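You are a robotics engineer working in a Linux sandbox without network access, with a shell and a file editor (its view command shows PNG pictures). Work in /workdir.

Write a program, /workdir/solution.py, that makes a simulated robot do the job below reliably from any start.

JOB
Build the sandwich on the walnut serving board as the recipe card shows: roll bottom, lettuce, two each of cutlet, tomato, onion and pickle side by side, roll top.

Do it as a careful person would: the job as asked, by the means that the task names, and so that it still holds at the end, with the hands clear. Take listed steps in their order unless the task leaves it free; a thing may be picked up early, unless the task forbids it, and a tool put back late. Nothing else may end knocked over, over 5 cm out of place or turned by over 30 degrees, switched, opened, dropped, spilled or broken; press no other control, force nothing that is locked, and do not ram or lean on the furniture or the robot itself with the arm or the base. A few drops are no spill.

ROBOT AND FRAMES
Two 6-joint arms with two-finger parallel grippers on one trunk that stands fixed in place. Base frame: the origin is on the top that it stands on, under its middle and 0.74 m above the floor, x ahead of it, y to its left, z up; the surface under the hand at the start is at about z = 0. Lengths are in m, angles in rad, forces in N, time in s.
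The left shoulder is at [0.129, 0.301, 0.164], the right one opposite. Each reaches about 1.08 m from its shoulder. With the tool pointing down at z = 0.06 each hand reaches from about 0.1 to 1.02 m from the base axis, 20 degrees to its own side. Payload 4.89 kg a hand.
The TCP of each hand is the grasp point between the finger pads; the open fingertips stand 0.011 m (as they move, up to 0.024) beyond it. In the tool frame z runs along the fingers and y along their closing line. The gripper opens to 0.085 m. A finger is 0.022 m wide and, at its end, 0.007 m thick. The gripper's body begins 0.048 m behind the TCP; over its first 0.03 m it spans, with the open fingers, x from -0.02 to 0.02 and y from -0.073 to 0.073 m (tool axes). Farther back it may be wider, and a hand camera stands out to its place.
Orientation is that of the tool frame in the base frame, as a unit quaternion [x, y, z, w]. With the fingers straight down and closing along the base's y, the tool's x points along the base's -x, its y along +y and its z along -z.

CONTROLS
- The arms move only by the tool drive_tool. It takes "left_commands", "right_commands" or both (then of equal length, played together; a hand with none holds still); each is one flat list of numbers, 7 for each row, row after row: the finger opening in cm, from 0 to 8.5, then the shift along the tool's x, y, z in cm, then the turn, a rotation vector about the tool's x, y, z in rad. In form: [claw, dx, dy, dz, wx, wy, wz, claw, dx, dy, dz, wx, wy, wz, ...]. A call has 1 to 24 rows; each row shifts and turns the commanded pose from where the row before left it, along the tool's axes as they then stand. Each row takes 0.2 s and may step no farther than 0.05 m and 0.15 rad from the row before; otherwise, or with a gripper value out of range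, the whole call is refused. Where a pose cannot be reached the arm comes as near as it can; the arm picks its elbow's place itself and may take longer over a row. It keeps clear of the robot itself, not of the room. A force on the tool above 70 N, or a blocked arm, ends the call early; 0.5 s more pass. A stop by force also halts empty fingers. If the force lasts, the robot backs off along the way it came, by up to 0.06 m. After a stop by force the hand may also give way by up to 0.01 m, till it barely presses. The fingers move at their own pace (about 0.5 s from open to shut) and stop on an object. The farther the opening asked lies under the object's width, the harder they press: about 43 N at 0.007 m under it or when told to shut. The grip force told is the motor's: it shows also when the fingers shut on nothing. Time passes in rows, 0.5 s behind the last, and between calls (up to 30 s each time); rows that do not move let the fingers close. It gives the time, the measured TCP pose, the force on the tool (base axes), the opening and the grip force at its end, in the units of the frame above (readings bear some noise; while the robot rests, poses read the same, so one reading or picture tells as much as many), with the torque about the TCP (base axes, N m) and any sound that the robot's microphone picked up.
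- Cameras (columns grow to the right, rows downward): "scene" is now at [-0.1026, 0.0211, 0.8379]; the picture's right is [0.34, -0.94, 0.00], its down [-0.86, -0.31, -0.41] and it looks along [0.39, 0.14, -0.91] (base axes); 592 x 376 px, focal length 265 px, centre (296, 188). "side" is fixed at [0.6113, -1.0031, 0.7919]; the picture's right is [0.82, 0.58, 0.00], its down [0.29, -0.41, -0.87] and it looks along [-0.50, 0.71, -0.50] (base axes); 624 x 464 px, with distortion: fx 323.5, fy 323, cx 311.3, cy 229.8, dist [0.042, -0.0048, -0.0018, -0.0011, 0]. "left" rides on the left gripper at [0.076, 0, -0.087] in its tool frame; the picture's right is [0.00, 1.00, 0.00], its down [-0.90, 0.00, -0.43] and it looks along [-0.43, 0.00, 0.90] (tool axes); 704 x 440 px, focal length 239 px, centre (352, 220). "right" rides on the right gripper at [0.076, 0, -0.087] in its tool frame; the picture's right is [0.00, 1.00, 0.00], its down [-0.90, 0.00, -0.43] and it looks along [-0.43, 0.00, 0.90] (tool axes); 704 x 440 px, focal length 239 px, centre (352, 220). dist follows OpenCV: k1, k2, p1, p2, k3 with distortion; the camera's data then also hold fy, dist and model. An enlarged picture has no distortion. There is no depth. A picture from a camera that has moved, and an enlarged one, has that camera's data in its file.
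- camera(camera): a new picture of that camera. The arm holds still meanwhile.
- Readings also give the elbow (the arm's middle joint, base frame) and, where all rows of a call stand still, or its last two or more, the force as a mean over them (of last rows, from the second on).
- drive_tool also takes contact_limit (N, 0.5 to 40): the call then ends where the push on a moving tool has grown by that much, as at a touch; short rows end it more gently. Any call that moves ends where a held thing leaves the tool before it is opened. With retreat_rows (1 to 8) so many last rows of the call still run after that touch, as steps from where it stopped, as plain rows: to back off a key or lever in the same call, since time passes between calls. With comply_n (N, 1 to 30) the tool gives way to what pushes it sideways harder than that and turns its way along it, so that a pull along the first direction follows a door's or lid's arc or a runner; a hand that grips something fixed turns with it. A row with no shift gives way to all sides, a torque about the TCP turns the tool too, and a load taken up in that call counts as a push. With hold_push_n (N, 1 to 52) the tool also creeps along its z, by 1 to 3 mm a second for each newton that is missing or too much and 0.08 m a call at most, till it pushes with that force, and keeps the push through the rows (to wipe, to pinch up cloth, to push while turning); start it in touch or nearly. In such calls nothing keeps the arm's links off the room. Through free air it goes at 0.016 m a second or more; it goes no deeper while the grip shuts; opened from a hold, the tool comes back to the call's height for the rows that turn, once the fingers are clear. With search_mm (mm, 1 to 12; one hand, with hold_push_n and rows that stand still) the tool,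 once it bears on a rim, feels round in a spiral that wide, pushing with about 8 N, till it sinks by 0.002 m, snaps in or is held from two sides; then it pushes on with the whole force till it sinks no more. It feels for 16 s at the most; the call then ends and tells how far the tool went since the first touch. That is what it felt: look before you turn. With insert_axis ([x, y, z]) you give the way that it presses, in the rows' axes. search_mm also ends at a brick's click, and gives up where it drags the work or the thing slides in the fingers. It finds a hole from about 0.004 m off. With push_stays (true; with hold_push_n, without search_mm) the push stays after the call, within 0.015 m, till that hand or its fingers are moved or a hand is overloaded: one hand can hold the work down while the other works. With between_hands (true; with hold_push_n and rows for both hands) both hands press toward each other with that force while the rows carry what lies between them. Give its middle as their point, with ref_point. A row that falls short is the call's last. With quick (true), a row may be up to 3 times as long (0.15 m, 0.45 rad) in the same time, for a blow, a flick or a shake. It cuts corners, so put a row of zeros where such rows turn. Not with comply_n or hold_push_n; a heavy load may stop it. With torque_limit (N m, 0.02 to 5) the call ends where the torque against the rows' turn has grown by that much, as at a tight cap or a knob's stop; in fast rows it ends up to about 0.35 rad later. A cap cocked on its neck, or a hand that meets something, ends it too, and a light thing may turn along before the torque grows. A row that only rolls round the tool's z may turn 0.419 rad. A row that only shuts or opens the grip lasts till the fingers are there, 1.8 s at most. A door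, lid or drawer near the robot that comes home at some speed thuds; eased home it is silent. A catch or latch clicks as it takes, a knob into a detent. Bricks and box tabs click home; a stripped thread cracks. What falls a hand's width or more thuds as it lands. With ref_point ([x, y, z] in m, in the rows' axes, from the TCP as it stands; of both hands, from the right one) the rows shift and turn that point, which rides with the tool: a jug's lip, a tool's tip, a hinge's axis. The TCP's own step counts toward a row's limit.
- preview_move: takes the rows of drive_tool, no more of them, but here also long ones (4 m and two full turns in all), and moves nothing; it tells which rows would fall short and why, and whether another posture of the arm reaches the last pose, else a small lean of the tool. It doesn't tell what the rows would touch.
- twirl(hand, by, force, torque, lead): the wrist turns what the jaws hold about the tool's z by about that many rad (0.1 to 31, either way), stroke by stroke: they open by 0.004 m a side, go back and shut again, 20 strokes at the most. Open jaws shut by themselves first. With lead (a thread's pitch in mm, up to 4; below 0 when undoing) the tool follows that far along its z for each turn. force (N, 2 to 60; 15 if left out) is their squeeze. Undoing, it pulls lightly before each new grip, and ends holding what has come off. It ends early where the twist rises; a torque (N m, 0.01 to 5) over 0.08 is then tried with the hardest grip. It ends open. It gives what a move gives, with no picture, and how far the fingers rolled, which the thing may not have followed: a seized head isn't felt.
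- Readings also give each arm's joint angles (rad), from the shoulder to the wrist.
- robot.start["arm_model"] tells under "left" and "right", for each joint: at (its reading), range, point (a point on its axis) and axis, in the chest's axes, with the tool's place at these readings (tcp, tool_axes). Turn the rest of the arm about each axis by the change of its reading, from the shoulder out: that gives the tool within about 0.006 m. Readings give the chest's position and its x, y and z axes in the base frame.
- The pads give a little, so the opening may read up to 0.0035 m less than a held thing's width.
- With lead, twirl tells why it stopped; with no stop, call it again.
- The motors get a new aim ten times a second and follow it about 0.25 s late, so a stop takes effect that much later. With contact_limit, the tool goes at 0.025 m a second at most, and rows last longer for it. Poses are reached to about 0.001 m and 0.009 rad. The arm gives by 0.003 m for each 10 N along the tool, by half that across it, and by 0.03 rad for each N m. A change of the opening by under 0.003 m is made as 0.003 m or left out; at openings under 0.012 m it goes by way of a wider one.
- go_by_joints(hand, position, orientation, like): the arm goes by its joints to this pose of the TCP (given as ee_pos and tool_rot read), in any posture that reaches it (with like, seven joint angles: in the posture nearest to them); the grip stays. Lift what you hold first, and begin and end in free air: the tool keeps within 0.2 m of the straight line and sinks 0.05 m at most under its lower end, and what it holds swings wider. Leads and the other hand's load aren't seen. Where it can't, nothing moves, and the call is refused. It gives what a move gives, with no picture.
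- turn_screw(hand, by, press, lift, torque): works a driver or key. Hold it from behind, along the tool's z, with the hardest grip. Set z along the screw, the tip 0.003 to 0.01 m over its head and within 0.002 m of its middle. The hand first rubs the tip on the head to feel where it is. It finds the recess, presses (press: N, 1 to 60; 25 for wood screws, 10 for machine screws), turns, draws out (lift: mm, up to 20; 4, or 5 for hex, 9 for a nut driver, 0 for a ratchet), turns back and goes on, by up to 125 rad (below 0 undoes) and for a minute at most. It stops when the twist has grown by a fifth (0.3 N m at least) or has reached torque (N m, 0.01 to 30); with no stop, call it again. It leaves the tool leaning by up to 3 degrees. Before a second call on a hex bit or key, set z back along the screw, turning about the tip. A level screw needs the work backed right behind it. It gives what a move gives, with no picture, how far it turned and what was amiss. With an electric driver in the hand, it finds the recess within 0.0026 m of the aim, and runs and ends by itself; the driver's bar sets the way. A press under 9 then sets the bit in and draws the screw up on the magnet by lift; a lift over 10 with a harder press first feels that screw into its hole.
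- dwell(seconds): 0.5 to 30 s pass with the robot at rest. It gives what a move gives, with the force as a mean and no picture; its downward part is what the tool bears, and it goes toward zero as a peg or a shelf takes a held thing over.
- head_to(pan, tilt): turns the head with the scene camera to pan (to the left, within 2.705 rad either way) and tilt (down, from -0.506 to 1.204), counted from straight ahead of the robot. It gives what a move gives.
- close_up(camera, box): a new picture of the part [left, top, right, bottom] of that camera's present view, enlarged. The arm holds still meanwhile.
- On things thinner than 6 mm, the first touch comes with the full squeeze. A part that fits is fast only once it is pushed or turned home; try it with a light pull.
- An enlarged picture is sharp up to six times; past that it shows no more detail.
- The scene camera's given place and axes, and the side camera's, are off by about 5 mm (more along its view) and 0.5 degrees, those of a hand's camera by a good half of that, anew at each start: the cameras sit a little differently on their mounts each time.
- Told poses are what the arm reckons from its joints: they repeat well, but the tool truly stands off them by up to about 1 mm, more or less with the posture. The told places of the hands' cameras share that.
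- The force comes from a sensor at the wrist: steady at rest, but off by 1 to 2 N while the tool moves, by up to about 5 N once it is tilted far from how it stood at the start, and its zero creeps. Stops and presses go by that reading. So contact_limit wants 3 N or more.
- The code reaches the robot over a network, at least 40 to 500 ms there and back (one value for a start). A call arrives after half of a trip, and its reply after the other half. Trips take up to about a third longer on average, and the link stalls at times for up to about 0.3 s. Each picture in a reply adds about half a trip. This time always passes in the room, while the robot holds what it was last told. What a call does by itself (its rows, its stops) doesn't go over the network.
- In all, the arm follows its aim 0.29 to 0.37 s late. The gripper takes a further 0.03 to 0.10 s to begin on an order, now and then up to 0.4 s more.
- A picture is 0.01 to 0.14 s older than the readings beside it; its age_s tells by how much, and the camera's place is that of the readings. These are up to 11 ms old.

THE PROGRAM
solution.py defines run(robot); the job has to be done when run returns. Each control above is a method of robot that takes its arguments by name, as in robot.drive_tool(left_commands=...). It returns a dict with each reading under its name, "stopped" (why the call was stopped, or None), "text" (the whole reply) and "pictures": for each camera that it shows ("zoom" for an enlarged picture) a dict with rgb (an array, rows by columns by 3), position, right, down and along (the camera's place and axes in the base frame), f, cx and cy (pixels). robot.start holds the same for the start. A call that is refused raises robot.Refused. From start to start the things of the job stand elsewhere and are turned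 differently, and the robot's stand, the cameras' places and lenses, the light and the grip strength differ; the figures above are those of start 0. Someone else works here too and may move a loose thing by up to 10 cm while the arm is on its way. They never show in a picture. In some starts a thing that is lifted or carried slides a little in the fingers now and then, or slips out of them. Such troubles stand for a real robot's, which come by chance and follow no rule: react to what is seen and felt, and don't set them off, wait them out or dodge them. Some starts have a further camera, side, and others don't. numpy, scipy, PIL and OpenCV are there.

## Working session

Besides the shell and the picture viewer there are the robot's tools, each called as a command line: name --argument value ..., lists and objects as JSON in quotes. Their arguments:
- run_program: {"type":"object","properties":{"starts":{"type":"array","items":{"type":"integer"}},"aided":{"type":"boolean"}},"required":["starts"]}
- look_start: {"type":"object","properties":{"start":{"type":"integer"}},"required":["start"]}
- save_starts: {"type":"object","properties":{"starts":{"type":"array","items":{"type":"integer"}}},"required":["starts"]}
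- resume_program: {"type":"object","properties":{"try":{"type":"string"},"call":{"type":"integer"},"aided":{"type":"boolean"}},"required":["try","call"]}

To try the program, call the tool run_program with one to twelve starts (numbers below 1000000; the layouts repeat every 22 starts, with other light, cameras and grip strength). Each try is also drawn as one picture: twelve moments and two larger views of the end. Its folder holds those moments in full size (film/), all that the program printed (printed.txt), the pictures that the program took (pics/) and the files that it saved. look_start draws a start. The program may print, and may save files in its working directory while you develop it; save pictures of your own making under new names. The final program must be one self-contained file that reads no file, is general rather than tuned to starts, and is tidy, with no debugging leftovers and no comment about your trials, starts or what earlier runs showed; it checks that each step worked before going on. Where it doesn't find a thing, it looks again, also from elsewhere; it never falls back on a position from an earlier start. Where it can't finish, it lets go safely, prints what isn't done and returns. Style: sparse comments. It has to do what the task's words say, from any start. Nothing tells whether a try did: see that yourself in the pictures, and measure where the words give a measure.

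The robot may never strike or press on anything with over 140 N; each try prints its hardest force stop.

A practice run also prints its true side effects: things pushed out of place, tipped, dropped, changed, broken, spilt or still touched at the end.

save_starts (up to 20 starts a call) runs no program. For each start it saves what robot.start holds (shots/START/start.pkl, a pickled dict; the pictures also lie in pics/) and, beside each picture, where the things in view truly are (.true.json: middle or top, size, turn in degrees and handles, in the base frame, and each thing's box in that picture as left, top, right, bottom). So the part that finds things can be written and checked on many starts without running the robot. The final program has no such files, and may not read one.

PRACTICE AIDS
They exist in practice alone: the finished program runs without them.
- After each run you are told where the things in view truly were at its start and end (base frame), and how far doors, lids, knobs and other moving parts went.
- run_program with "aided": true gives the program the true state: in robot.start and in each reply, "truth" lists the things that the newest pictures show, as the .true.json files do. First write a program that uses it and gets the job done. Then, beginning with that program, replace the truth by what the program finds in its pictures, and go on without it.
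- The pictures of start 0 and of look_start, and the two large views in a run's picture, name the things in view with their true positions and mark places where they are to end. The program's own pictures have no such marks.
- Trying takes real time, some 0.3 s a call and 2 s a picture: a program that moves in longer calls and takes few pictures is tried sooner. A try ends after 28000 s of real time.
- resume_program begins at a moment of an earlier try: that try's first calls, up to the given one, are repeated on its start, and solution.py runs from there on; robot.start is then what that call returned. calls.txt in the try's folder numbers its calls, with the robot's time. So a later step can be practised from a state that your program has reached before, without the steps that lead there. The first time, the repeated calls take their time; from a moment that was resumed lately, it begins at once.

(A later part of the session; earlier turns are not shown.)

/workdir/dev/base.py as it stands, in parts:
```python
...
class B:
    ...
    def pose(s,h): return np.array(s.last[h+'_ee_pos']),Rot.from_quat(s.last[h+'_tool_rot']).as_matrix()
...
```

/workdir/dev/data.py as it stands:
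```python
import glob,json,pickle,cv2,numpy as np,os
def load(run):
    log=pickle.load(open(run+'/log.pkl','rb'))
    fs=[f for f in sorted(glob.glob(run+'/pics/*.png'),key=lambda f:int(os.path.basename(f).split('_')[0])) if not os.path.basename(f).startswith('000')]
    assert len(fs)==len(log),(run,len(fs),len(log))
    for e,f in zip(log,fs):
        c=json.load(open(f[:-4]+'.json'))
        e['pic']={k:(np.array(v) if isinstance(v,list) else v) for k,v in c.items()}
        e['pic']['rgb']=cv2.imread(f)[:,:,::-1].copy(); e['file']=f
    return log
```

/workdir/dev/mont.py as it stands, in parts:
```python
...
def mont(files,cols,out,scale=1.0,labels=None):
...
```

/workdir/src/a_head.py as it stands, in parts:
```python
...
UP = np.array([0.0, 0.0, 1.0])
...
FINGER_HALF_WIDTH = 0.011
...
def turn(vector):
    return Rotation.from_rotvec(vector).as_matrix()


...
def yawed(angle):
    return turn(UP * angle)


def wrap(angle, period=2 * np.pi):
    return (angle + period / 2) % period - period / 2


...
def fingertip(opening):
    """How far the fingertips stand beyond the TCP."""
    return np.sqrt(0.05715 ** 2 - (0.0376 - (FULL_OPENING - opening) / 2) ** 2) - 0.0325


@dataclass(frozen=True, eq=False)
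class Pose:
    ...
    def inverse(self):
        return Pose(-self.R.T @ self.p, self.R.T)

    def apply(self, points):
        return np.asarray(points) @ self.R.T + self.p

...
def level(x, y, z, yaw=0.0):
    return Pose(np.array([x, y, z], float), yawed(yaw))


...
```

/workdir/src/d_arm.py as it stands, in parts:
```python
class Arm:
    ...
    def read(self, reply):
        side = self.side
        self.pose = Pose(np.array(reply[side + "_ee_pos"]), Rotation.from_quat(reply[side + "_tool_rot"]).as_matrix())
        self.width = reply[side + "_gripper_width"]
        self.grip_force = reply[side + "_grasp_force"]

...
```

```bash
cd /workdir; cat > src/b_kinds.py <<'E'
@dataclass(frozen=True)
class Kind:
    """Size, shape, look and handling of one sort of thing. Its x is its long axis, its origin its middle."""
    name: str
    length: float
    width: float
    height: float
    squareness: float       # exponent of the superellipse that is its outline
    profile: tuple          # (share of the height from the middle, inset) of that outline
    colours: tuple
    squeeze: float = 0.0    # how far under its width the fingers close
    hold: float = 0.0       # the least grip force that counts as a hold

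    @property
    def is_round(self):
        return self.length == self.width

    def outline(self, inset=0.0, count=48):
        angle = np.linspace(0, 2 * np.pi, count, endpoint=False)
        rim = np.column_stack([np.cos(angle), np.sin(angle)])
        rim /= np.linalg.norm(rim, self.squareness, axis=1, keepdims=True)
        return rim * [self.length / 2 - inset, self.width / 2 - inset]

    def surface(self):
        rings = [(self.outline(inset), share * self.height) for share, inset in self.profile]
        return np.vstack([np.column_stack([ring, np.full(len(ring), z)]) for ring, z in rings])


SLAB = ((-0.5, 0.0), (0.5, 0.0))
BOARD = Kind("serving board", 0.250, 0.130, 0.016, 40, ((-0.45, 0.0), (0.4, 0.0)), ("walnut",))
ROLL_BOTTOM = Kind("roll bottom", 0.180, 0.058, 0.020, 2.8, ((-0.5, 0.006), (-0.1, 0.0), (0.45, 0.0)),
                   ("crumb", "crust"), 0.010, 1.2)
LETTUCE = Kind("lettuce leaf", 0.136, 0.072, 0.003, 2.6, ((0.0, 0.0),), ("lettuce",), 0.012)
CUTLET = Kind("cutlet", 0.085, 0.055, 0.016, 2.5, ((-0.5, 0.005), (-0.2, 0.0), (0.2, 0.0), (0.5, 0.005)),
              ("cutlet",), 0.005, 2.0)
TOMATO = Kind("tomato slice", 0.052, 0.052, 0.009, 2, SLAB, ("tomato",), 0.006, 1.0)
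ONION = Kind("onion slice", 0.048, 0.048, 0.009, 2, SLAB, ("onion",), 0.0035, 1.0)
PICKLE = Kind("pickle chip", 0.036, 0.036, 0.009, 2, SLAB, ("pickle",), 0.0045, 1.0)
ROLL_TOP = Kind("roll top", 0.180, 0.058, 0.026, 2.8, ((-0.5, 0.0), (-0.1, 0.001), (0.25, 0.007), (0.5, 0.020)),
                ("crust", "crumb"), 0.012, 1.2)
FOODS = (ROLL_BOTTOM, ROLL_TOP, LETTUCE, CUTLET, TOMATO, ONION, PICKLE)

E
cat > src/c_view.py <<'E'
TABLE_COLOUR = np.array([99.0, 114.0, 103.0], np.float32)
HAND_CAMERA = Pose(np.array([0.0762, 0.0, -0.0872]), np.array([[0, -0.9027, -0.4303], [1, 0, 0], [0, -0.4303, 0.9027]]))


def sample(image, pixels, outside=np.nan):
    flat = pixels.reshape(-1, 2)
    return ndimage.map_coordinates(image, flat.T[::-1], order=1, cval=outside).reshape(pixels.shape[:-1])


def tints(rgb):
    """Warmth, greenness and brightness of colours."""
    r, g, b = np.moveaxis(np.log(np.asarray(rgb, np.float32) + 12), -1, 0)
    return np.stack([r - b, g - (r + b) / 2, (r + g + b) / 3], axis=-1)


def balanced(rgb):
    """The picture with the table's green brought to its standard colour."""
    pixels = rgb[::3, ::3].reshape(-1, 3)
    tint = tints(pixels)[:, :2]
    middle = tints(TABLE_COLOUR)[:2]
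    for spread in ((0.2, 0.05), (0.15, 0.04), (0.12, 0.03)):
        near = np.linalg.norm((tint - middle) / spread, axis=1) < 1
        if near.sum() < 100:
            return rgb
        middle = np.median(tint[near], axis=0)
    return rgb * (TABLE_COLOUR / np.median(pixels[near], axis=0))


class View:
    """A picture with its camera, and how well each pixel matches each colour of the palette."""

    def __init__(self, picture, mount=np.zeros(3)):
        axes = np.column_stack([picture["right"], picture["down"], picture["along"]])
        self.told = Pose(np.array(picture["position"]), Rotation.from_matrix(axes).as_matrix())
        self.mount = mount
        self.f = picture["f"]
        self.centre = np.array([picture["cx"], picture["cy"]]) - 0.5
        self.rgb = balanced(cv2.GaussianBlur(picture["rgb"].astype(np.float32), (0, 0), 0.7))
        self.grey = self.rgb.mean(axis=2)
        tint = tints(self.rgb) / TINT_SPREAD
        likeness = {name: sum((1 + ((tint - swatch) ** 2).sum(axis=2) / 8) ** -6 for swatch in tints(swatches) / TINT_SPREAD)
                    for name, swatches in PALETTE.items()}
        total = sum(likeness.values())
        self.colours = {name: value / total for name, value in likeness.items()}

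    @property
    def camera(self):
        return self.told @ Pose(self.mount, np.eye(3))

    def pixels(self, local):
        return self.f * local[..., :2] / np.maximum(local[..., 2:], 1e-3) + self.centre

    def project(self, points):
        return self.pixels(self.camera.inverse().apply(points))

    def share(self, names):
        return sum(self.colours[name] for name in names)


def mount_error(view, opening):
    """How far the hand camera sits off its told place, from the edges of the dark finger pads."""
    tip = fingertip(opening)
    points, outward = [], []
    for y in (-opening / 2, opening / 2):
        for z in np.linspace(tip - 0.030, tip - 0.006, 12):
            points += [[-FINGER_HALF_WIDTH, y, z], [FINGER_HALF_WIDTH, y, z]]
            outward += [[-1, 0, 0], [1, 0, 0]]
        for x in np.linspace(-0.006, 0.006, 10):
            points.append([x, y, tip])
            outward.append([0, 0, 1])
    local = HAND_CAMERA.inverse().apply(points)

    def drift(direction):
        return view.pixels(local + 1e-3 * np.array(direction) @ HAND_CAMERA.R) - view.pixels(local)

    normal = drift(np.cross(outward, [0, 1, 0]))[:, ::-1] * [1, -1]
    normal *= (np.sign((drift(outward) * normal).sum(axis=1)) / np.linalg.norm(normal, axis=1))[:, None]
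    grey = view.grey
    pad = np.percentile(grey[-60:], 25)
    best = np.zeros(3)
    for step, reach, gap in ((0.0015, 11, 2.5), (0.0005, 4, 1.2), (0.00015, 4, 0.8)):
        shifts = best + step * (np.indices([2 * reach + 1] * 3).reshape(3, -1).T - reach)
        edge = view.pixels(local - shifts[:, None])
        outer, inner = sample(grey, edge + gap * normal, pad), sample(grey, edge - gap * normal, pad)
        if gap > 2:
            score = np.clip((outer - inner) / (inner + 5), -0.3, 0.6) - 0.2 * np.clip(inner / pad - 1.5, 0, 2)
        else:
            edge = view.pixels(local - best)
            contrast = sample(grey, edge + 3 * normal, pad) - sample(grey, edge - 3 * normal, pad)
            score = (outer - inner) / np.maximum(contrast, 15)
        best = shifts[score.mean(axis=1).argmax()]
    return best


E
cat > src/b_palette.py <<'E'
TINT_SPREAD = np.array([0.05, 0.03, 0.15], np.float32)
PALETTE = {"table": [(99, 114, 103)]}
E
cat > dev/lib.py <<'E'
import sys,glob,os,pickle,json,time
sys.path.insert(0,'/workdir/dev')
from data import load; from mont import mont
PARTS=sorted(glob.glob('/workdir/src/[a-z]_*.py'))
for _p in PARTS: exec(compile(open(_p).read(),_p,'exec'),globals())
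KN={'roll bottom':ROLL_BOTTOM,'roll top':ROLL_TOP,'lettuce leaf':LETTUCE,'fried cutlet':CUTLET,'tomato slice':TOMATO,'red onion slice':ONION,'pickle chip':PICKLE,'walnut serving board':BOARD}
def tpose(t):
    if t['name']=='lettuce leaf':
        c=np.array(t['own_corners']); d=c[0]+c[3]-c[1]-c[2]; return level(*t['centre'],np.arctan2(d[1],d[0]))
    return level(*t['centre'],np.radians(t.get('yaw',0)+(90 if t['name']=='fried cutlet' else 0)))
def views(run):
    log=load(run)
    for e in log: e['view']=View(e['pic'])
    for side in('left','right'):
        es=[e for e in log if e['side']==side]
        ms=[mount_error(e['view'],e['w']) for e in es if e['w']>.084][:6]
        if not ms: continue
        m=np.median(ms,0)
        for e in es: e['view'].mount=m; e['ms']=ms
    return log
def hull(view,kind,pose):
    uv=view.project(pose.apply(kind.surface())); return uv[ConvexHull(uv).vertices]
def crop(view,kind,pose,S=4,half=(60,45),extra=()):
    c=view.project(pose.p); M=np.array([[S,0,S*(half[0]-c[0])],[0,S,S*(half[1]-c[1])]])
    im=cv2.warpAffine(np.clip(view.rgb[:,:,::-1]*1.2,0,255).astype(np.uint8),M,(int(2*half[0]*S),int(2*half[1]*S)),flags=cv2.INTER_CUBIC)
    for p,col in((pose,(0,255,255)),*extra):
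        for q in (hull(view,kind,p)@M[:,:2].T+M[:,2]): cv2.circle(im,(int(round(q[0])),int(round(q[1]))),1,col,-1)
    return im
E
cat > dev/t1.py <<'E'
from lib import *
ims=[]
for r in sorted(glob.glob('runs/008*')):
    log=views(r)
    print(r,[np.abs(np.array(e['ms'])-e['view'].mount).max().round(4) for e in log[:2]])
    if r[-2:] not in('25','28','39'): continue
    for n,k in KN.items():
        es=[e for e in log if e['tag']==n]
        e=es[-1]; v=e['view']
        ts=[t for t in e['truth'] if t['name']==n]; t=min(ts,key=lambda t:np.linalg.norm(np.array(t['centre'][:2])-e['pose'][0][:2]))
        h=max(40,k.length*700); ims.append(crop(v,k,tpose(t),S=115/h,half=(h,h*1.3)))
mont(ims,8,'dev/m1.png')
E
python3 dev/t1.py
```

```text
runs/008_start22 [np.float64(0.0002), np.float64(0.0002)]
runs/008_start24 [np.float64(0.0001), np.float64(0.0001)]
runs/008_start25 [np.float64(0.0001), np.float64(0.0002)]
runs/008_start28 [np.float64(0.0008), np.float64(0.0001)]
runs/008_start39 [np.float64(0.0002), np.float64(0.0003)]
runs/008_start41 [np.float64(0.0002), np.float64(0.001)]
```

View /workdir/dev/m1.png

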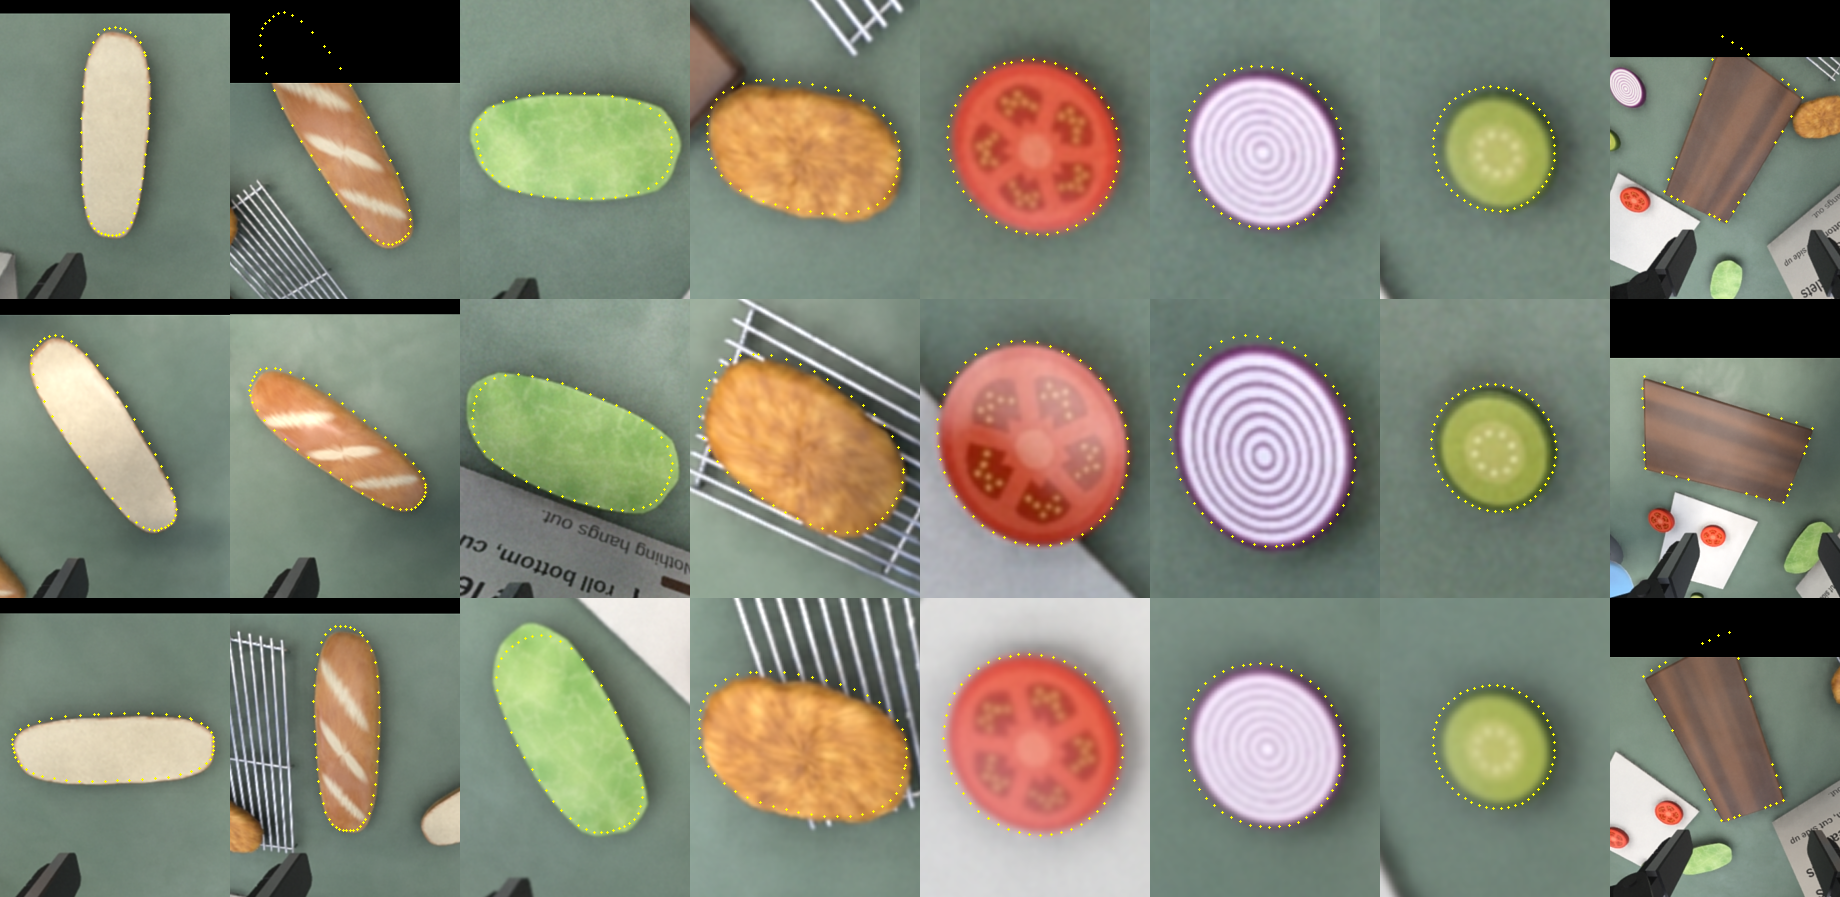

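```bash
cd /workdir; sed -i 's/"lettuce leaf", 0.136, 0.072/"lettuce leaf", 0.145, 0.073/' src/b_kinds.py; cat > dev/pal.py <<'E'
from lib import *
import collections
from scipy.optimize import minimize
from scipy.cluster.vq import kmeans2
rng=np.random.default_rng(0)
def boxpts(t):
    s=np.array(t['size'])/2; return level(*t['centre'],np.radians(t['yaw'])).apply(np.array([[i,j,k] for i in(-1,1) for j in(-1,1) for k in(-1,1)])*s)
def fill(v,P,shape):
    m=np.zeros(shape,np.uint8)
    if v.camera.inverse().apply(P)[:,2].min()<0.02: return None
    uv=v.project(P); cv2.fillConvexPoly(m,(uv[ConvexHull(uv).vertices]*16).astype(np.int32),1,shift=4); return m
def er(m,k): return cv2.erode(m,np.ones((2*k+1,)*2,np.uint8))>0
def di(m,k): return cv2.dilate(m,np.ones((2*k+1,)*2,np.uint8))>0
def label(v,truth,held=False):
    H,W=v.grey.shape; out={}
    free=np.zeros((H,W),bool); free[:240]=1
    if not held: free[:340,295:410]=1
    uv=np.stack(np.meshgrid(np.arange(W),np.arange(H)),-1); ray=np.dstack([(uv-v.centre)/v.f,np.ones((H,W))])@v.camera.R.T
    P=v.camera.p+ray*(-v.camera.p[2]/np.minimum(ray[...,2:],-1e-3))
    for y in(.42,-.42):
        m=fill(v,np.array([[.06+i*.17,y+j*.22,k] for i in(-1,1) for j in(-1,1) for k in(0,.22)]),(H,W))
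        if m is not None and v.camera.p[2]>.35: free&=m==0
        free&=np.hypot(P[...,0]-.06,P[...,1]-y)>.13
    tab=free&(P[...,0]>.1)&(P[...,0]<.52)&(abs(P[...,1])<.65)
    ms=[]
    for t in truth:
        n=t['name']
        if n in KN and ('yaw' in t or n=='lettuce leaf') and t.get('tilt',0)<3 and t.get('lies_open',1)>.97: m=fill(v,tpose(t).apply(KN[n].surface()),(H,W)); ok=True
        elif 'size' in t:
            tt=dict(t)
            if t.get('tilt',0)>2: tt['size']=[t['size'][0],t['size'][1],.04]
            m=fill(v,boxpts(tt),(H,W)); ok=n=='white prep mat'
        else:
            m=fill(v,np.array(t['centre'])+np.array([[i,j,k] for i in(-.1,.1) for j in(-.1,.1) for k in(-.01,.01)]),(H,W)); ok=False
        if m is None:
            if n=='recipe card': tab&=P[...,0]<t['centre'][0]-.14
            continue
        ms.append((t,m,ok)); tab&=~di(m,3)
    out['table']=tab&(tints(v.rgb)[...,1]>.035)
    hsv=cv2.cvtColor(v.rgb/255,cv2.COLOR_RGB2HSV)
    for t,m,ok in ms:
        n=t['name']; a=er(m,2 if n[:3] not in('pic','red') else 1)&free
        for t2,m2,_ in ms:
            if t2 is not t and t2['name']!='recipe card' and t2['centre'][2]>t['centre'][2]-.002 and t2['name']!='upturned relish dish': a&=~di(m2,3)
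        if n=='small draining rack': out['rack']=a&(hsv[...,1]<.25)&~((hsv[...,0]>90)&(hsv[...,0]<170)&(hsv[...,1]>.08))
        if n=='recipe card': out['card']=er(m,8)&free&(hsv[...,1]<.12)&(hsv[...,2]>.47)&(tints(v.rgb)[...,1]<.03)
        if not ok: continue
        def add(k,x): out[k]=out.get(k,False)|x
        if n=='roll bottom': add('crumb',a&er(m,5))
        elif n=='roll top': add('crust',a&(hsv[...,1]>.38)); add('crumb',a&er(m,5)&(hsv[...,1]<.28)&(hsv[...,2]>.6))
        elif n=='white prep mat': add('white',a&er(m,4))
        else: add(KN[n].colours[0],a)
    g=np.zeros((H,W),bool); g[405:,150:210]=1; g[405:,490:550]=1; g[415:,310:400]=1; out['dark']=g&(v.grey<75)
    h=hsv[...,0]; out['blue']=(h>190)&(h<225)&(hsv[...,1]>.25)&(hsv[...,2]>.3)
    return out
def gather(tagged):
    D=collections.defaultdict(list)
    for v,truth in tagged:
        for k,m in label(v,truth).items():
            p=v.rgb[m]
            if len(p)>20: D[k].append(p[rng.choice(len(p),min(len(p)//3,150),replace=False)])
    return D
def source(pats):
    for pat in pats:
      for r in sorted(glob.glob(pat)):
        if not os.path.exists(r+'/log.pkl'): continue
        for e in views(r):
            if e['side'] in('left','right') and e['w']>.084: yield e['view'],e['truth']
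    for d in sorted(glob.glob('shots/*')):
        st=pickle.load(open(d+'/start.pkl','rb'))
        for c in('left','right'):
            v=View(st['pictures'][c]); v.mount=mount_error(v,.0852)
            yield v,json.load(open(f'{d}/pics/000_{c}.true.json'))['things']
if __name__=='__main__':
    D=gather(source(sys.argv[1:])); D={k:np.concatenate(v) for k,v in D.items()}
    pickle.dump(D,open('dev/pix.pkl','wb')); print({k:len(v) for k,v in D.items()})
E
cat > dev/pal2.py <<'E'
from lib import *
from scipy.optimize import minimize
from scipy.cluster.vq import kmeans2
rng=np.random.default_rng(0)
D=pickle.load(open('dev/pix.pkl','rb'))
pick=lambda p,n:p[rng.choice(len(p),n)]
D['white']=np.vstack([pick(D['white'],2000),pick(D.pop('card'),1500)])
D['other']=np.vstack([pick(D.pop('dark'),1500),pick(D.pop('rack'),1000),pick(D.pop('blue'),600)])
K=dict(table=4,white=3,other=4,walnut=3,crumb=3,crust=3,cutlet=3,lettuce=3,tomato=4,onion=4,pickle=4)
N=4000
X=[];Y=[]
for i,k in enumerate(K):
    p=pick(D[k],N)*np.exp(rng.normal(0,.08,(N,1))+rng.normal(0,.012,(N,3))+rng.normal(0,.015,(N,1))*[1,0,-1])
    X.append(tints(p)); Y.append(np.full(N,i))
S=np.array([0.075,0.04,0.15],np.float32)
P0=np.vstack([kmeans2(x/S,K[k],seed=1,minit='++')[0] for x,k in zip(X,K)]).astype(float)
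own=np.repeat(np.arange(len(K)),list(K.values())); X=np.vstack(X)/S; Y=np.concatenate(Y); M=own[None]==Y[:,None]
def f(x,full=False):
    P=x.reshape(-1,3); d=X[:,None]-P[None]; q=1+(d**2).sum(2)/8; L=q**-6; tot=L.sum(1); o=(L*M).sum(1); p=o/tot
    if full: return np.stack([L[:,own==i].sum(1) for i in range(len(K))],1).argmax(1)
    dp=-1/(p+.02)/len(X); dL=dp[:,None]*(M/tot[:,None]-(o/tot**2)[:,None])
    g=((dL*-6*L/q)[...,None]*(-d/4)).sum(0)
    return -np.log(p+.02).mean()+.001*((P-P0)**2).sum(),(g+.002*(P-P0)).ravel()
r=minimize(f,P0.ravel(),jac=True,method='L-BFGS-B',options=dict(maxiter=60)); print(r.fun)
pred=f(r.x,True)
for i,k in enumerate(K): print(k.ljust(8),(np.bincount(pred[Y==i],minlength=len(K))*100/N).round().astype(int))
P=r.x.reshape(-1,3)*S; A=np.array([[1,0,-1],[-.5,1,-.5],[1/3,1/3,1/3]]); C=np.clip(np.exp(P@np.linalg.inv(A).T)-12,0,300).round().astype(int)
s='TINT_SPREAD = np.array([%g, %g, %g], np.float32)\nPALETTE = {\n'%tuple(S.astype(float).round(3))
for i,k in enumerate(K): s+='    "%s": %s,\n'%(k,sorted([tuple(int(a) for a in c) for c in C[own==i]],key=sum))
open('src/b_palette.py','w').write(s+'}\n'); print(s)
E
python3 dev/pal.py 'runs/008*' && python3 dev/pal2.py
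cat > dev/t2.py <<'E'
from lib import *
COL=dict(table=(60,80,60),white=(255,255,255),other=(0,0,0),walnut=(30,60,110),crumb=(160,220,240),crust=(0,110,230),cutlet=(0,220,255),lettuce=(0,255,0),tomato=(0,0,255),onion=(255,0,255),pickle=(200,200,0))
def paint(v): return np.array([COL[k] for k in v.colours],np.uint8)[np.stack(list(v.colours.values())).argmax(0)]
if __name__=='__main__':
  ims=[]
  for r in sorted(glob.glob('runs/008*')):
    log=load(r)
    for e in (log[0],log[1],log[6],log[-1]): ims.append(paint(View(e['pic']))[:330])
  mont(ims,4,'dev/m1.png',0.66)
E
python3 dev/t2.py
```

```text
{'table': 24450, 'crumb': 10582, 'lettuce': 11680, 'cutlet': 12023, 'tomato': 11536, 'onion': 9765, 'pickle': 8049, 'crust': 11899, 'walnut': 20106, 'rack': 14224, 'dark': 24450, 'blue': 7724, 'card': 8585, 'white': 12277}
0.18821722836649105
table    [100   0   0   0   0   0   0   0   0   0   0]
white    [ 0 98  1  0  1  0  0  0  0  0  0]
other    [ 3 11 85  1  0  0  0  0  0  1  0]
walnut   [ 0  0  1 94  0  2  0  0  0  1  0]
crumb    [ 0  4  0  0 94  2  0  0  0  0  0]
crust    [ 0  0  0  1  1 95  4  0  0  0  0]
cutlet   [ 0  0  0  0  0  5 94  0  0  0  0]
lettuce  [ 0  0  0  0  0  0  0 99  0  0  1]
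tomato   [ 0  0  0  1  0  0  0  0 97  1  0]
onion    [ 1  6  2  0  0  0  0  0  0 90  0]
pickle   [ 6  2  0  0  2  0  0  2  0  0 88]
TINT_SPREAD = np.array([0.075, 0.04, 0.15], np.float32)
PALETTE = {
    "table": [(80, 97, 88), (98, 115, 103), (101, 120, 109), (119, 139, 125)],
    "white": [(145, 143, 140), (176, 180, 176), (219, 230, 225)],
    "other": [(29, 31, 31), (77, 82, 84), (80, 99, 118), (137, 146, 153)],
    "walnut": [(51, 41, 33), (75, 95, 97), (107, 85, 75)],
    "crumb": [(99, 83, 49), (180, 164, 140), (203, 190, 164)],
    "crust": [(107, 81, 50), (147, 99, 64), (176, 131, 93)],
    "cutlet": [(104, 73, 37), (162, 112, 56), (175, 127, 72)],
    "lettuce": [(135, 173, 100), (157, 193, 120), (157, 189, 130)],
    "tomato": [(165, 57, 38), (192, 81, 60), (179, 98, 88), (207, 155, 150)],
    "onion": [(65, 38, 60), (74, 70, 76), (130, 102, 125), (201, 182, 200)],
    "pickle": [(55, 66, 41), (136, 144, 70), (158, 159, 95), (156, 162, 125)],
```

View /workdir/dev/m1.png

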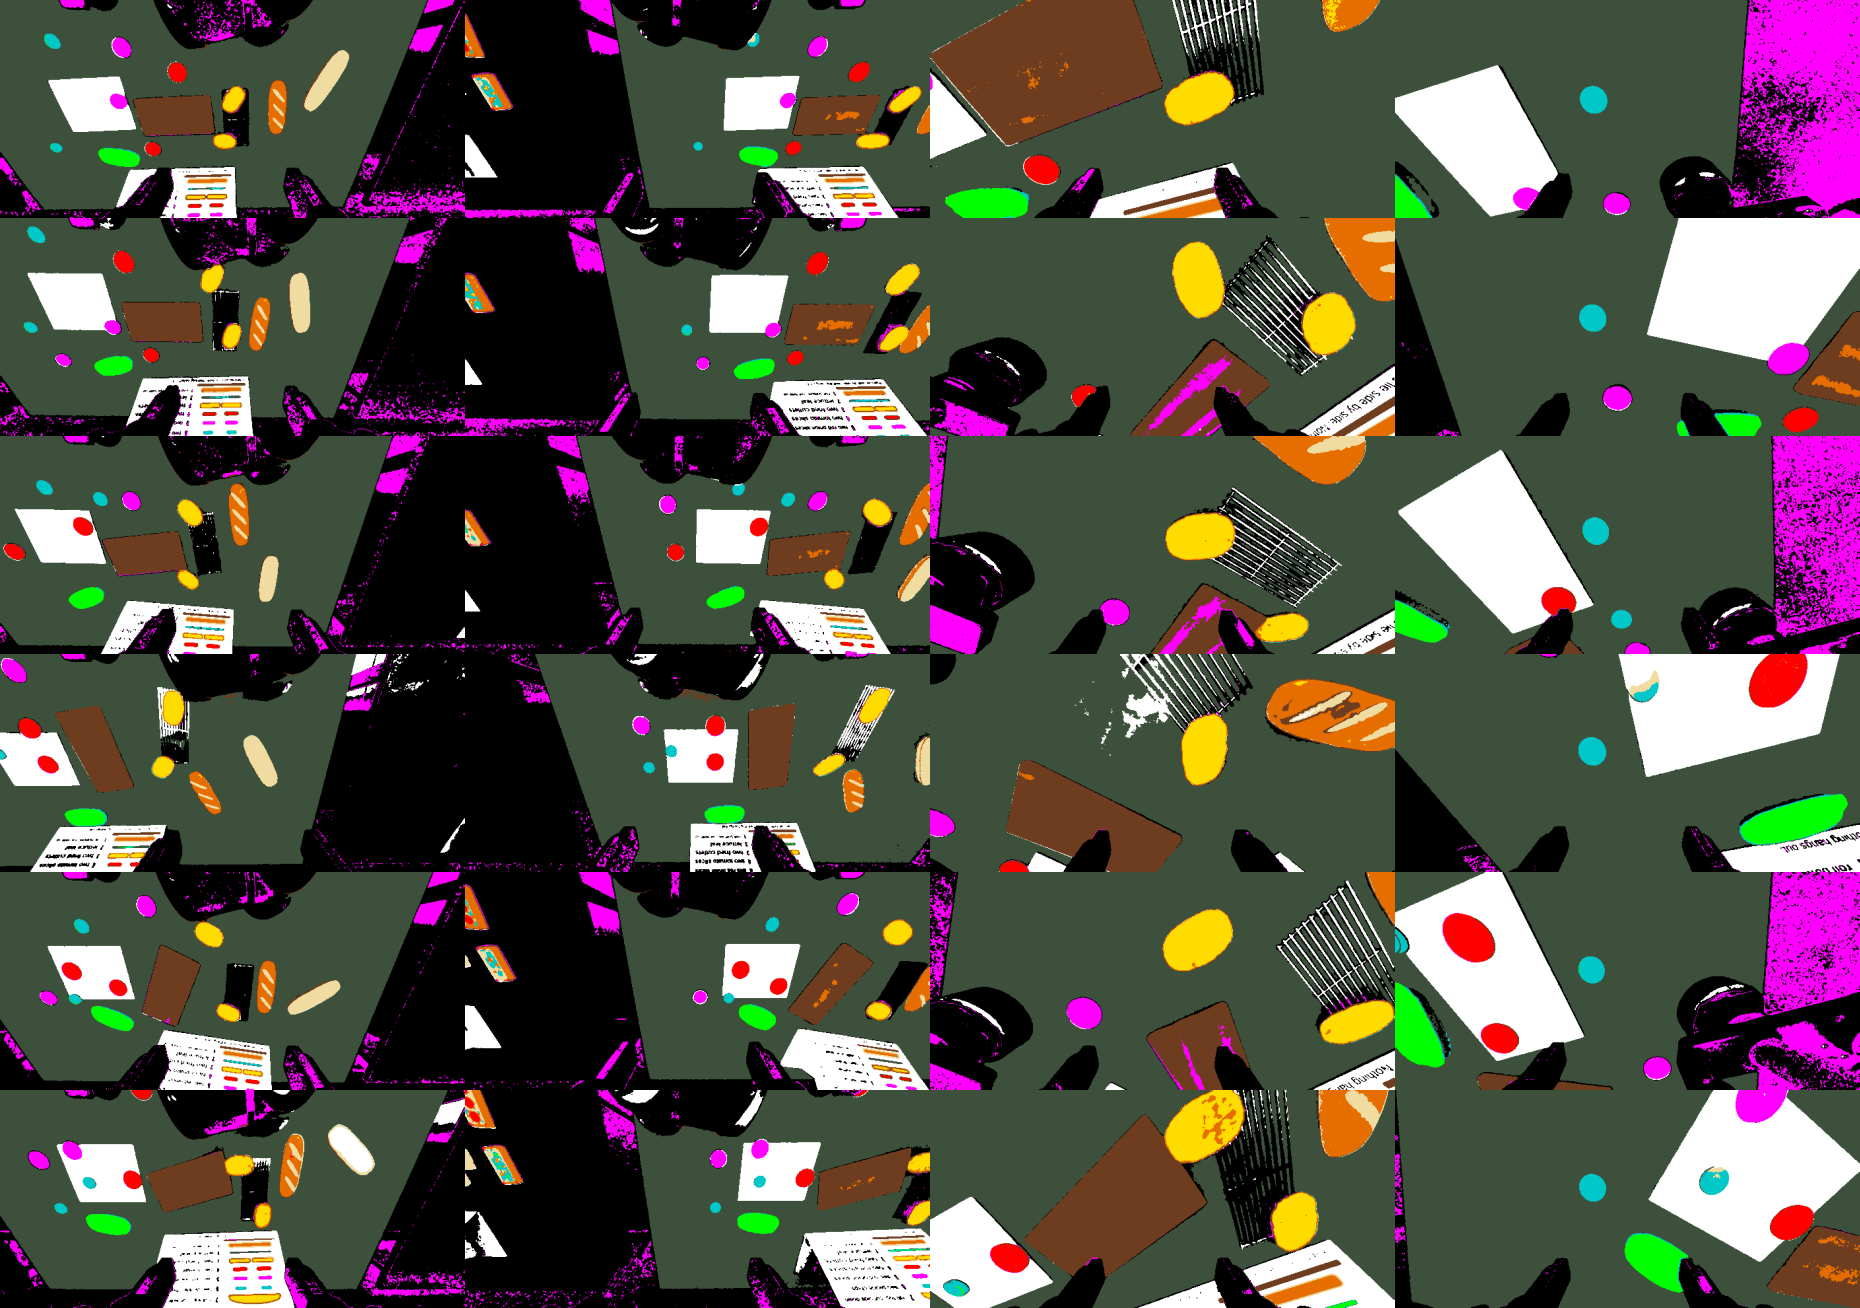

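```bash
cd /workdir; python3 - <<'E'
import re
s=open('dev/pal.py').read()
s=s.replace("    h=hsv[...,0];","""    off=((abs(P[...,1])>.95)|(P[...,0]<-.25))&(ray[...,2]<-.2)&(hsv[...,1]<.2)&(hsv[...,2]<.5)&(tints(v.rgb)[...,1]<.05); off[240:]=0; out['floor']=off
    out['finger']=er(v.hand.astype(np.uint8),5)&(hsv[...,1]<.2)&(hsv[...,2]<.5)&(hsv[...,2]>.2)&(tints(v.rgb)[...,1]<.04)
    h=hsv[...,0];""")
s=s.replace("KN[n].colours[0]","list(KN[n].looks)[0]").replace("View(st['pictures'][c]);","View(st['pictures'][c],np.zeros(3),.0852);")
open('dev/pal.py','w').write(s)
s=open('dev/pal2.py').read()
s=s.replace("pick(D.pop('blue'),600)]","pick(D.pop('blue'),400),pick(D.pop('floor'),1500),pick(D.pop('finger'),1000)]").replace("other=4","other=5").replace("+.001*(","+.004*(").replace("g+.002*","g+.008*")
open('dev/pal2.py','w').write(s)
s=open('dev/lib.py').read()
s=s.replace("View(e['pic'])","View(e['pic'],np.zeros(3),e['w'])")
open('dev/lib.py','w').write(s)
s=open('src/b_kinds.py').read()
s=s.replace("    colours: tuple\n","    looks: dict             # how much each colour of the palette speaks for it\n").replace("@dataclass(frozen=True)","@dataclass(frozen=True, eq=False)")
for a,b in (('("walnut",)','{"walnut": 1, "crust": 0.5}'),('("crumb", "crust")','{"crumb": 1, "white": 0.6, "crust": 0.4}'),('("lettuce",)','{"lettuce": 1, "pickle": 0.3}'),('("cutlet",)','{"cutlet": 1, "crust": 0.3}'),('("tomato",)','{"tomato": 1}'),('("onion",)','{"onion": 1}'),('("pickle",)','{"pickle": 1}'),('("crust", "crumb")','{"crust": 1, "crumb": 0.5, "cutlet": 0.5}')): s=s.replace(a,b)
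open('src/b_kinds.py','w').write(s)
s=open('src/c_view.py').read()
s=s.replace("def __init__(self, picture, mount=np.zeros(3)):","def __init__(self, picture, mount, opening=None):").replace("        self.mount = mount\n","        self.mount, self.opening = mount, opening\n")
s=s.replace('''    def share(self, names):
        return sum(self.colours[name] for name in names)
''','''    def covered(self, local):
        """The pixels that a convex body covers, given by points in the camera's frame."""
        mask = np.zeros(self.grey.shape, np.uint8)
        pixels = np.clip(self.pixels(local), -2e4, 2e4).astype(np.int32)
        if local[:, 2].max() > 0.01:
            cv2.fillConvexPoly(mask, cv2.convexHull(pixels), 1)
        return mask > 0

    @property
    def hand(self):
        """The pixels that the camera's own gripper hides."""
        mask = np.zeros(self.grey.shape, bool)
        if self.opening is not None:
            for part in hand_parts(self.opening):
                mask |= self.covered(HAND_CAMERA.inverse().apply(part) - self.mount)
        return ndimage.binary_dilation(mask, iterations=2)

    def share(self, looks, gain=1.0):
        image = sum(min(1.0, gain * weight) * self.colours[name] for name, weight in looks.items())
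        return np.where(self.hand, np.nan, image)
''')
s=s.replace('''class View:''','''def hand_parts(opening):
    """Corner points of the gripper's convex parts in the tool frame."""
    def slab(half_x, ys, z):
        return [[x, y, z] for x in (-half_x, half_x) for y in ys]

    tip, gap = fingertip(opening), opening / 2
    finger = (slab(0.011, (gap, gap + 0.008), tip) + slab(0.011, (gap, gap + 0.016), tip - 0.012)
              + slab(0.012, (gap, gap + 0.020), tip - 0.040))
    links = slab(0.020, (gap + 0.002, gap + 0.032), tip - 0.040) + slab(0.020, (0.006, 0.073), -0.078)
    palm = slab(0.030, (-0.040, 0.040), -0.063) + slab(0.035, (-0.040, 0.040), -0.085)
    return [np.array(part) * [1, side, 1] for part in (finger, links) for side in (1, -1)] + [np.array(palm)]


class View:''')
open('src/c_view.py','w').write(s)
E
cat > src/c_vision.py <<'E'
@dataclass(frozen=True, eq=False)
class Piece:
    kind: Kind
    pose: Pose
    score: float = 0.0

    def covers(self, point, margin=0.0):
        local = self.pose.inverse().apply(point)[..., :2] / (np.array([self.kind.length, self.kind.width]) / 2 + margin)
        return np.linalg.norm(local, self.kind.squareness, axis=-1) < 1

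    @property
    def top(self):
        return self.pose.apply(self.kind.surface())[:, 2].max()


class Card:
    """The recipe card: a wedge whose foot is the y axis of its pose and that leans back along x."""
    HALF_WIDTH, HEIGHT, DEPTH, LEAN = 0.21, 0.265, 0.193, 0.53

    def __init__(self, pose):
        self.pose = pose
        self.corners = pose.apply([[x, y, z] for y in (-self.HALF_WIDTH - 0.015, self.HALF_WIDTH + 0.015) for x, z in (
            (0, 0), (self.DEPTH, 0), (self.DEPTH, self.HEIGHT + 0.01), (self.LEAN * self.HEIGHT, self.HEIGHT + 0.01))])

    def gap(self, points):
        x, y, z = self.pose.inverse().apply(points).T
        face = (self.LEAN * z - x) / np.hypot(1, self.LEAN)
        return np.max([face, np.abs(y) - self.HALF_WIDTH - 0.01, z - self.HEIGHT - 0.01], axis=0).min()


class Plan:
    """A grid on a level plane, to see pictures as from straight above."""

    def __init__(self, low, high, cell):
        self.cell = cell
        self.xy = np.stack(np.meshgrid(*(np.arange(a, b, cell) for a, b in zip(low, high)), indexing="ij"), axis=-1)

    def draw(self, view, image, z):
        return sample(image, view.project(np.dstack([self.xy, np.full(self.xy.shape[:2], z)])))

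    def stencil(self, radius):
        steps = np.arange(-np.ceil(radius / self.cell), np.ceil(radius / self.cell) + 1) * self.cell
        return np.stack(np.meshgrid(steps, steps, [0.0], indexing="ij"), axis=-1)[:, :, 0]

    @staticmethod
    def mean(drawing, stencil, least_seen):
        """The drawing's mean under the stencil at each place; what is unseen beyond a share counts as 0."""
        weights = (stencil / stencil.sum()).astype(np.float32)
        total, seen = (cv2.filter2D(image.astype(np.float32), -1, weights, borderType=cv2.BORDER_CONSTANT)
                       for image in (np.nan_to_num(drawing), np.isfinite(drawing)))
        return total / np.maximum(seen, least_seen)


TABLE = Plan((-0.12, -0.82), (0.76, 0.88), 0.004)


def find_card(views):
    def fused(name):
        drawings = np.array([TABLE.draw(view, view.share({name: 1}), 0.0) for view in views])
        seen = np.isfinite(drawings).sum(axis=0)
        return np.where(seen > 0, np.nansum(drawings, axis=0) / np.maximum(seen, 1), np.nan)

    white, green = fused("white"), fused("table")
    stencil = TABLE.stencil(Card.HALF_WIDTH + 0.04)
    best = (0.0, None)
    for yaw in np.radians(np.arange(-40, 40.1, 1.0)):
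        x, y, _ = np.moveaxis(stencil @ yawed(yaw), -1, 0)
        along = np.abs(y) < Card.HALF_WIDTH
        behind, before = along & (x > 0) & (x < 0.016), along & (x < 0) & (x > -0.016)
        beside = (x > 0) & (x < 0.016) & ~along & (np.abs(y) < Card.HALF_WIDTH + 0.03)
        score = TABLE.mean(white, behind, 0.8) + TABLE.mean(green, before, 0.8) + 0.1 * TABLE.mean(green, beside, 0.5)
        at = np.unravel_index(score.argmax(), score.shape)
        if score[at] > best[0]:
            best = (score[at], level(*TABLE.xy[at], 0.0, yaw))
    return Card(best[1]) if best[0] > 1.65 else None


def spot(view, kind, card, plan=TABLE, z=None):
    """Rough places where the picture shows something of this kind's colour and shape, the best first."""
    z = kind.height * 0.7 + 0.004 if z is None else z
    image = view.share(kind.looks)
    image[view.covered(view.camera.inverse().apply(card.corners))] = np.nan
    drawing = plan.draw(view, image, z)
    stencil = plan.stencil(np.hypot(kind.length, kind.width) / 2 + 0.02)
    yaws = np.linspace(0, np.pi, 1 if kind.is_round else 24, endpoint=False)
    scores = []
    for yaw in yaws:
        shape = Piece(kind, level(0, 0, 0, yaw))
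        ring = shape.covers(stencil, 0.016) & ~shape.covers(stencil, 0.005)
        scores.append(plan.mean(drawing, shape.covers(stencil, -0.002), 0.85) - plan.mean(drawing, ring, 0.3))
    score, turned = np.max(scores, axis=0), np.argmax(scores, axis=0)
    found = []
    while score.max() > 0.4 and len(found) < 5:
        at = np.unravel_index(score.argmax(), score.shape)
        found.append(Piece(kind, level(*plan.xy[at], z, yaws[turned[at]]), score[at]))
        score[found[-1].covers(np.dstack([plan.xy, np.full(score.shape, z)]), 0.4 * kind.width)] = 0
    return found


def outline_edges(view, image, piece, reach):
    """Points of the piece's outline, their normals in the picture, and how far out along these its edge is seen."""
    surface = piece.kind.surface()
    pixels = view.project(piece.pose.apply(surface))
    ring = ConvexHull(pixels).vertices
    ring = np.append(ring, ring[0])
    sides = np.diff(pixels[ring], axis=0)
    marks = np.concatenate([[0], np.cumsum(np.linalg.norm(sides, axis=1))])
    at = (np.arange(72) + 0.5) / 72 * marks[-1]
    points = np.column_stack([np.interp(at, marks, column) for column in surface[ring].T])
    normals = sides[np.searchsorted(marks, at) - 1][:, ::-1] * [1, -1]
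    normals /= np.linalg.norm(normals, axis=1, keepdims=True)
    middle = view.project(piece.pose.apply(points))
    steps = np.arange(-reach - 3, reach + 3.01, 0.25)
    profile = sample(image, middle[:, None] + steps[:, None] * normals[:, None])
    kernel = -np.arange(-12, 13) * np.exp(-np.arange(-12, 13) ** 2 / 60)
    drop = np.nan_to_num(ndimage.correlate1d(profile, kernel / kernel[:12].sum(), axis=1)[:, 12:-12])
    steps = steps[12:-12]
    best = (drop * (1 - 0.4 * (steps / reach) ** 2)).argmax(axis=1)
    offsets = np.where(drop[np.arange(len(best)), best] > 0.3, steps[best], np.nan)
    visible = np.isfinite(profile[:, np.abs(np.arange(profile.shape[1]) - profile.shape[1] // 2) <= 12]).all(axis=1)
    return points[visible], middle[visible], normals[visible], offsets[visible]


def nudge(pose, by):
    return pose @ Pose(np.array(by[:3], float), turn(by[3:6]))


def fit_outline(piece, views, freedom, reaches=(12, 7, 4, 3)):
    """Fits the piece's outline to the pictures. freedom: how far it may shift and turn in its own axes."""
    images = [view.share(piece.kind.looks, gain=2.0) for view in views]
    start, freedom, change = piece.pose, np.append(freedom, 1.0), np.zeros(7)
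    for reach in reaches:
        edges = [outline_edges(view, image, piece, reach) for view, image in zip(views, images)]

        def misses(change):
            pose = nudge(start, change * freedom)
            return np.concatenate([((view.project(pose.apply(points)) - middle) * normals).sum(axis=1) + change[6] - offsets
                                   for view, (points, middle, normals, offsets) in zip(views, edges)])

        def cost(change):
            miss = np.nan_to_num(misses(change)) / (reach / 4)
            return np.append(np.sign(miss) * np.sqrt(np.log1p(miss ** 2)), 0.7 * change)

        change = least_squares(cost, change, max_nfev=15).x
        piece = replace(piece, pose=nudge(start, change * freedom))
    miss = np.abs(misses(change))
    allowed = max(1.5, 0.02 * piece.kind.length * views[0].f / np.linalg.norm(piece.pose.p - views[0].camera.p))
    return replace(piece, score=(miss < allowed).sum() / max(len(miss), 40 * len(views)))


def fit_face(piece, views):
    """Height and tilt of the piece's top face, from where its pattern lies in two pictures."""
    kind = piece.kind
    grid = Plan((-kind.length / 2, -kind.width / 2), (kind.length / 2, kind.width / 2), 0.0008).xy.reshape(-1, 2)
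    face = np.column_stack([grid, np.full(len(grid), kind.height / 2)])
    face = face[Piece(kind, level(0, 0, 0)).covers(face, -0.002 - kind.profile[-1][1])]
    across = np.cross(views[1].camera.p - views[0].camera.p, UP)
    across /= np.linalg.norm(across)
    top = Pose(UP * kind.height / 2, np.eye(3))

    def moved(change):
        return nudge(piece.pose @ top, [0, 0, change[0] * 0.001, change[1] * 0.03, change[2] * 0.03, 0]) @ top.inverse()

    def difference(change):
        points = moved(change).apply(face)
        a, b = (sample(image, view.project(points + across * side * change[3] * 0.0002), 0.0)
                for view, image, side in zip(views, patterns, (1, -1)))
        return (a / max(np.linalg.norm(a), 1e-6) - b / max(np.linalg.norm(b), 1e-6))

    change = np.zeros(4)
    for blur in (1.6, 0.6):
        patterns = [np.tanh(8 * (cv2.GaussianBlur(np.log(view.grey + 5), (0, 0), blur)
                                 - cv2.GaussianBlur(np.log(view.grey + 5), (0, 0), 3 * blur))) * ~view.hand for view in views]
        starts = [change] if blur < 1 else [np.array([0, a, b, 0.0]) for a in range(-6, 7, 3) for b in range(-6, 7, 3)]
        change = min(starts, key=lambda guess: np.linalg.norm(difference(guess)))
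        change = least_squares(lambda guess: np.append(difference(guess), 0.003 * guess), change, max_nfev=20).x
    return replace(piece, pose=moved(change), score=1 - np.linalg.norm(difference(change)) ** 2 / 2)


E
python3 dev/pal.py 'runs/008*' && python3 dev/pal2.py | head -12
cat > dev/t3.py <<'E'
from lib import *
for r in sorted(glob.glob('runs/008*')):
    log=views(r); t0=time.time()
    card=find_card([e['view'] for e in log[:2]]); tc=[t for t in log[0]['truth']+log[1]['truth'] if t['name']=='recipe card'][0]
    T=level(*tc['centre'][:2],0,np.radians(tc['yaw']+90))@level(-.0965,0,0); d=T.inverse()@card.pose
    print(r,'card',(d.p*1000).round(),np.degrees(d.yaw).round(1),'%.1fs'%(time.time()-t0))
    for e in log[:2]:
        s='';t0=time.time()
        for n,k in KN.items():
            ts=[np.array(t['centre'][:2]) for t in e['truth'] if t['name']==n]
            s+=f' {n[:3]}{n[-2:]}{len(ts)}:'+','.join(f"{p.score:.2f}"+('' if ts and min(np.linalg.norm(t-p.pose.p[:2]) for t in ts)<.02 else '!') for p in spot(e['view'],k,card))
        print('  ',s,'%.1fs'%(time.time()-t0))
    for a,b in zip(log[2::2],log[3::2]):
        if a['tag']!=b['tag']: break
        k=KN[a['tag']]; vs=[a['view'],b['view']]; mid=(a['pose'][0]+b['pose'][0])/2
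        t=min([t for t in a['truth'] if t['name']==a['tag']],key=lambda t:np.linalg.norm(np.array(t['centre'][:2])-mid[:2])); T=tpose(t)
        t0=time.time()
        c=[spot(v,k,card,Plan(T.p[:2]-.15,T.p[:2]+.15,.002)) for v in vs]
        c=[min(x,key=lambda p:np.linalg.norm(p.pose.p-T.p)) for x in c]
        p=Piece(k,Pose((c[0].pose.p+c[1].pose.p)/2,c[0].pose.R))
        p=fit_outline(p,vs,[.02,.02,.02,.3,.3,0 if k.is_round else .3])
        f=lambda p:f"{((p.pose.p-T.p)*1000).round(1)} yaw {0 if k.is_round else np.degrees(wrap(p.pose.yaw-T.yaw,np.pi)):.1f} tilt {np.degrees(p.pose.tilt):.1f} q {p.score:.2f}"
        s=f(p)
        if k not in(BOARD,):
            q=fit_face(p,vs); s+='  | '+f(q)
        print('    ',k.name[:8].ljust(8),t.get('tilt'),'%.2f'%c[0].score,s,'%.1fs'%(time.time()-t0))
E
python3 dev/t3.py
```

```text
{'table': 24450, 'crumb': 10582, 'lettuce': 11680, 'cutlet': 12023, 'tomato': 11536, 'onion': 9765, 'pickle': 8049, 'crust': 11899, 'walnut': 20106, 'rack': 14224, 'dark': 24450, 'floor': 4696, 'finger': 24450, 'blue': 7724, 'card': 8585, 'white': 12277}
0.1948833788154707
table    [100   0   0   0   0   0   0   0   0   0   0]
white    [ 0 97  1  0  1  0  0  0  0  0  0]
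other    [ 2  7 90  0  0  0  0  0  0  1  0]
walnut   [ 0  0  1 96  0  1  0  0  0  1  0]
crumb    [ 0  3  0  0 95  2  0  0  0  0  0]
crust    [ 0  0  0  0  2 93  5  0  0  0  0]
cutlet   [ 0  0  0  0  0  6 93  0  0  0  0]
lettuce  [ 1  0  0  0  0  0  0 99  0  0  0]
tomato   [ 0  0  0  1  1  0  0  0 96  1  0]
onion    [ 1  7  3  0  0  0  0  0  0 89  0]
pickle   [ 7  2  1  0  4  0  0  3  0  0 84]Traceback (most recent call last):
  File "/workdir/dev/t3.py", line 4, in <module>
    card=find_card([e['view'] for e in log[:2]]); tc=[t for t in log[0]['truth']+log[1]['truth'] if t['name']=='recipe card'][0]
                                                     ~~~~~~~~~~~~~~~~~~~~~~~~~~~~~~~~~~~~~~~~~~~~~~~~~~~~~~~~~~~~~~~~~~~~~~~~^^^
IndexError: list index out of range
```

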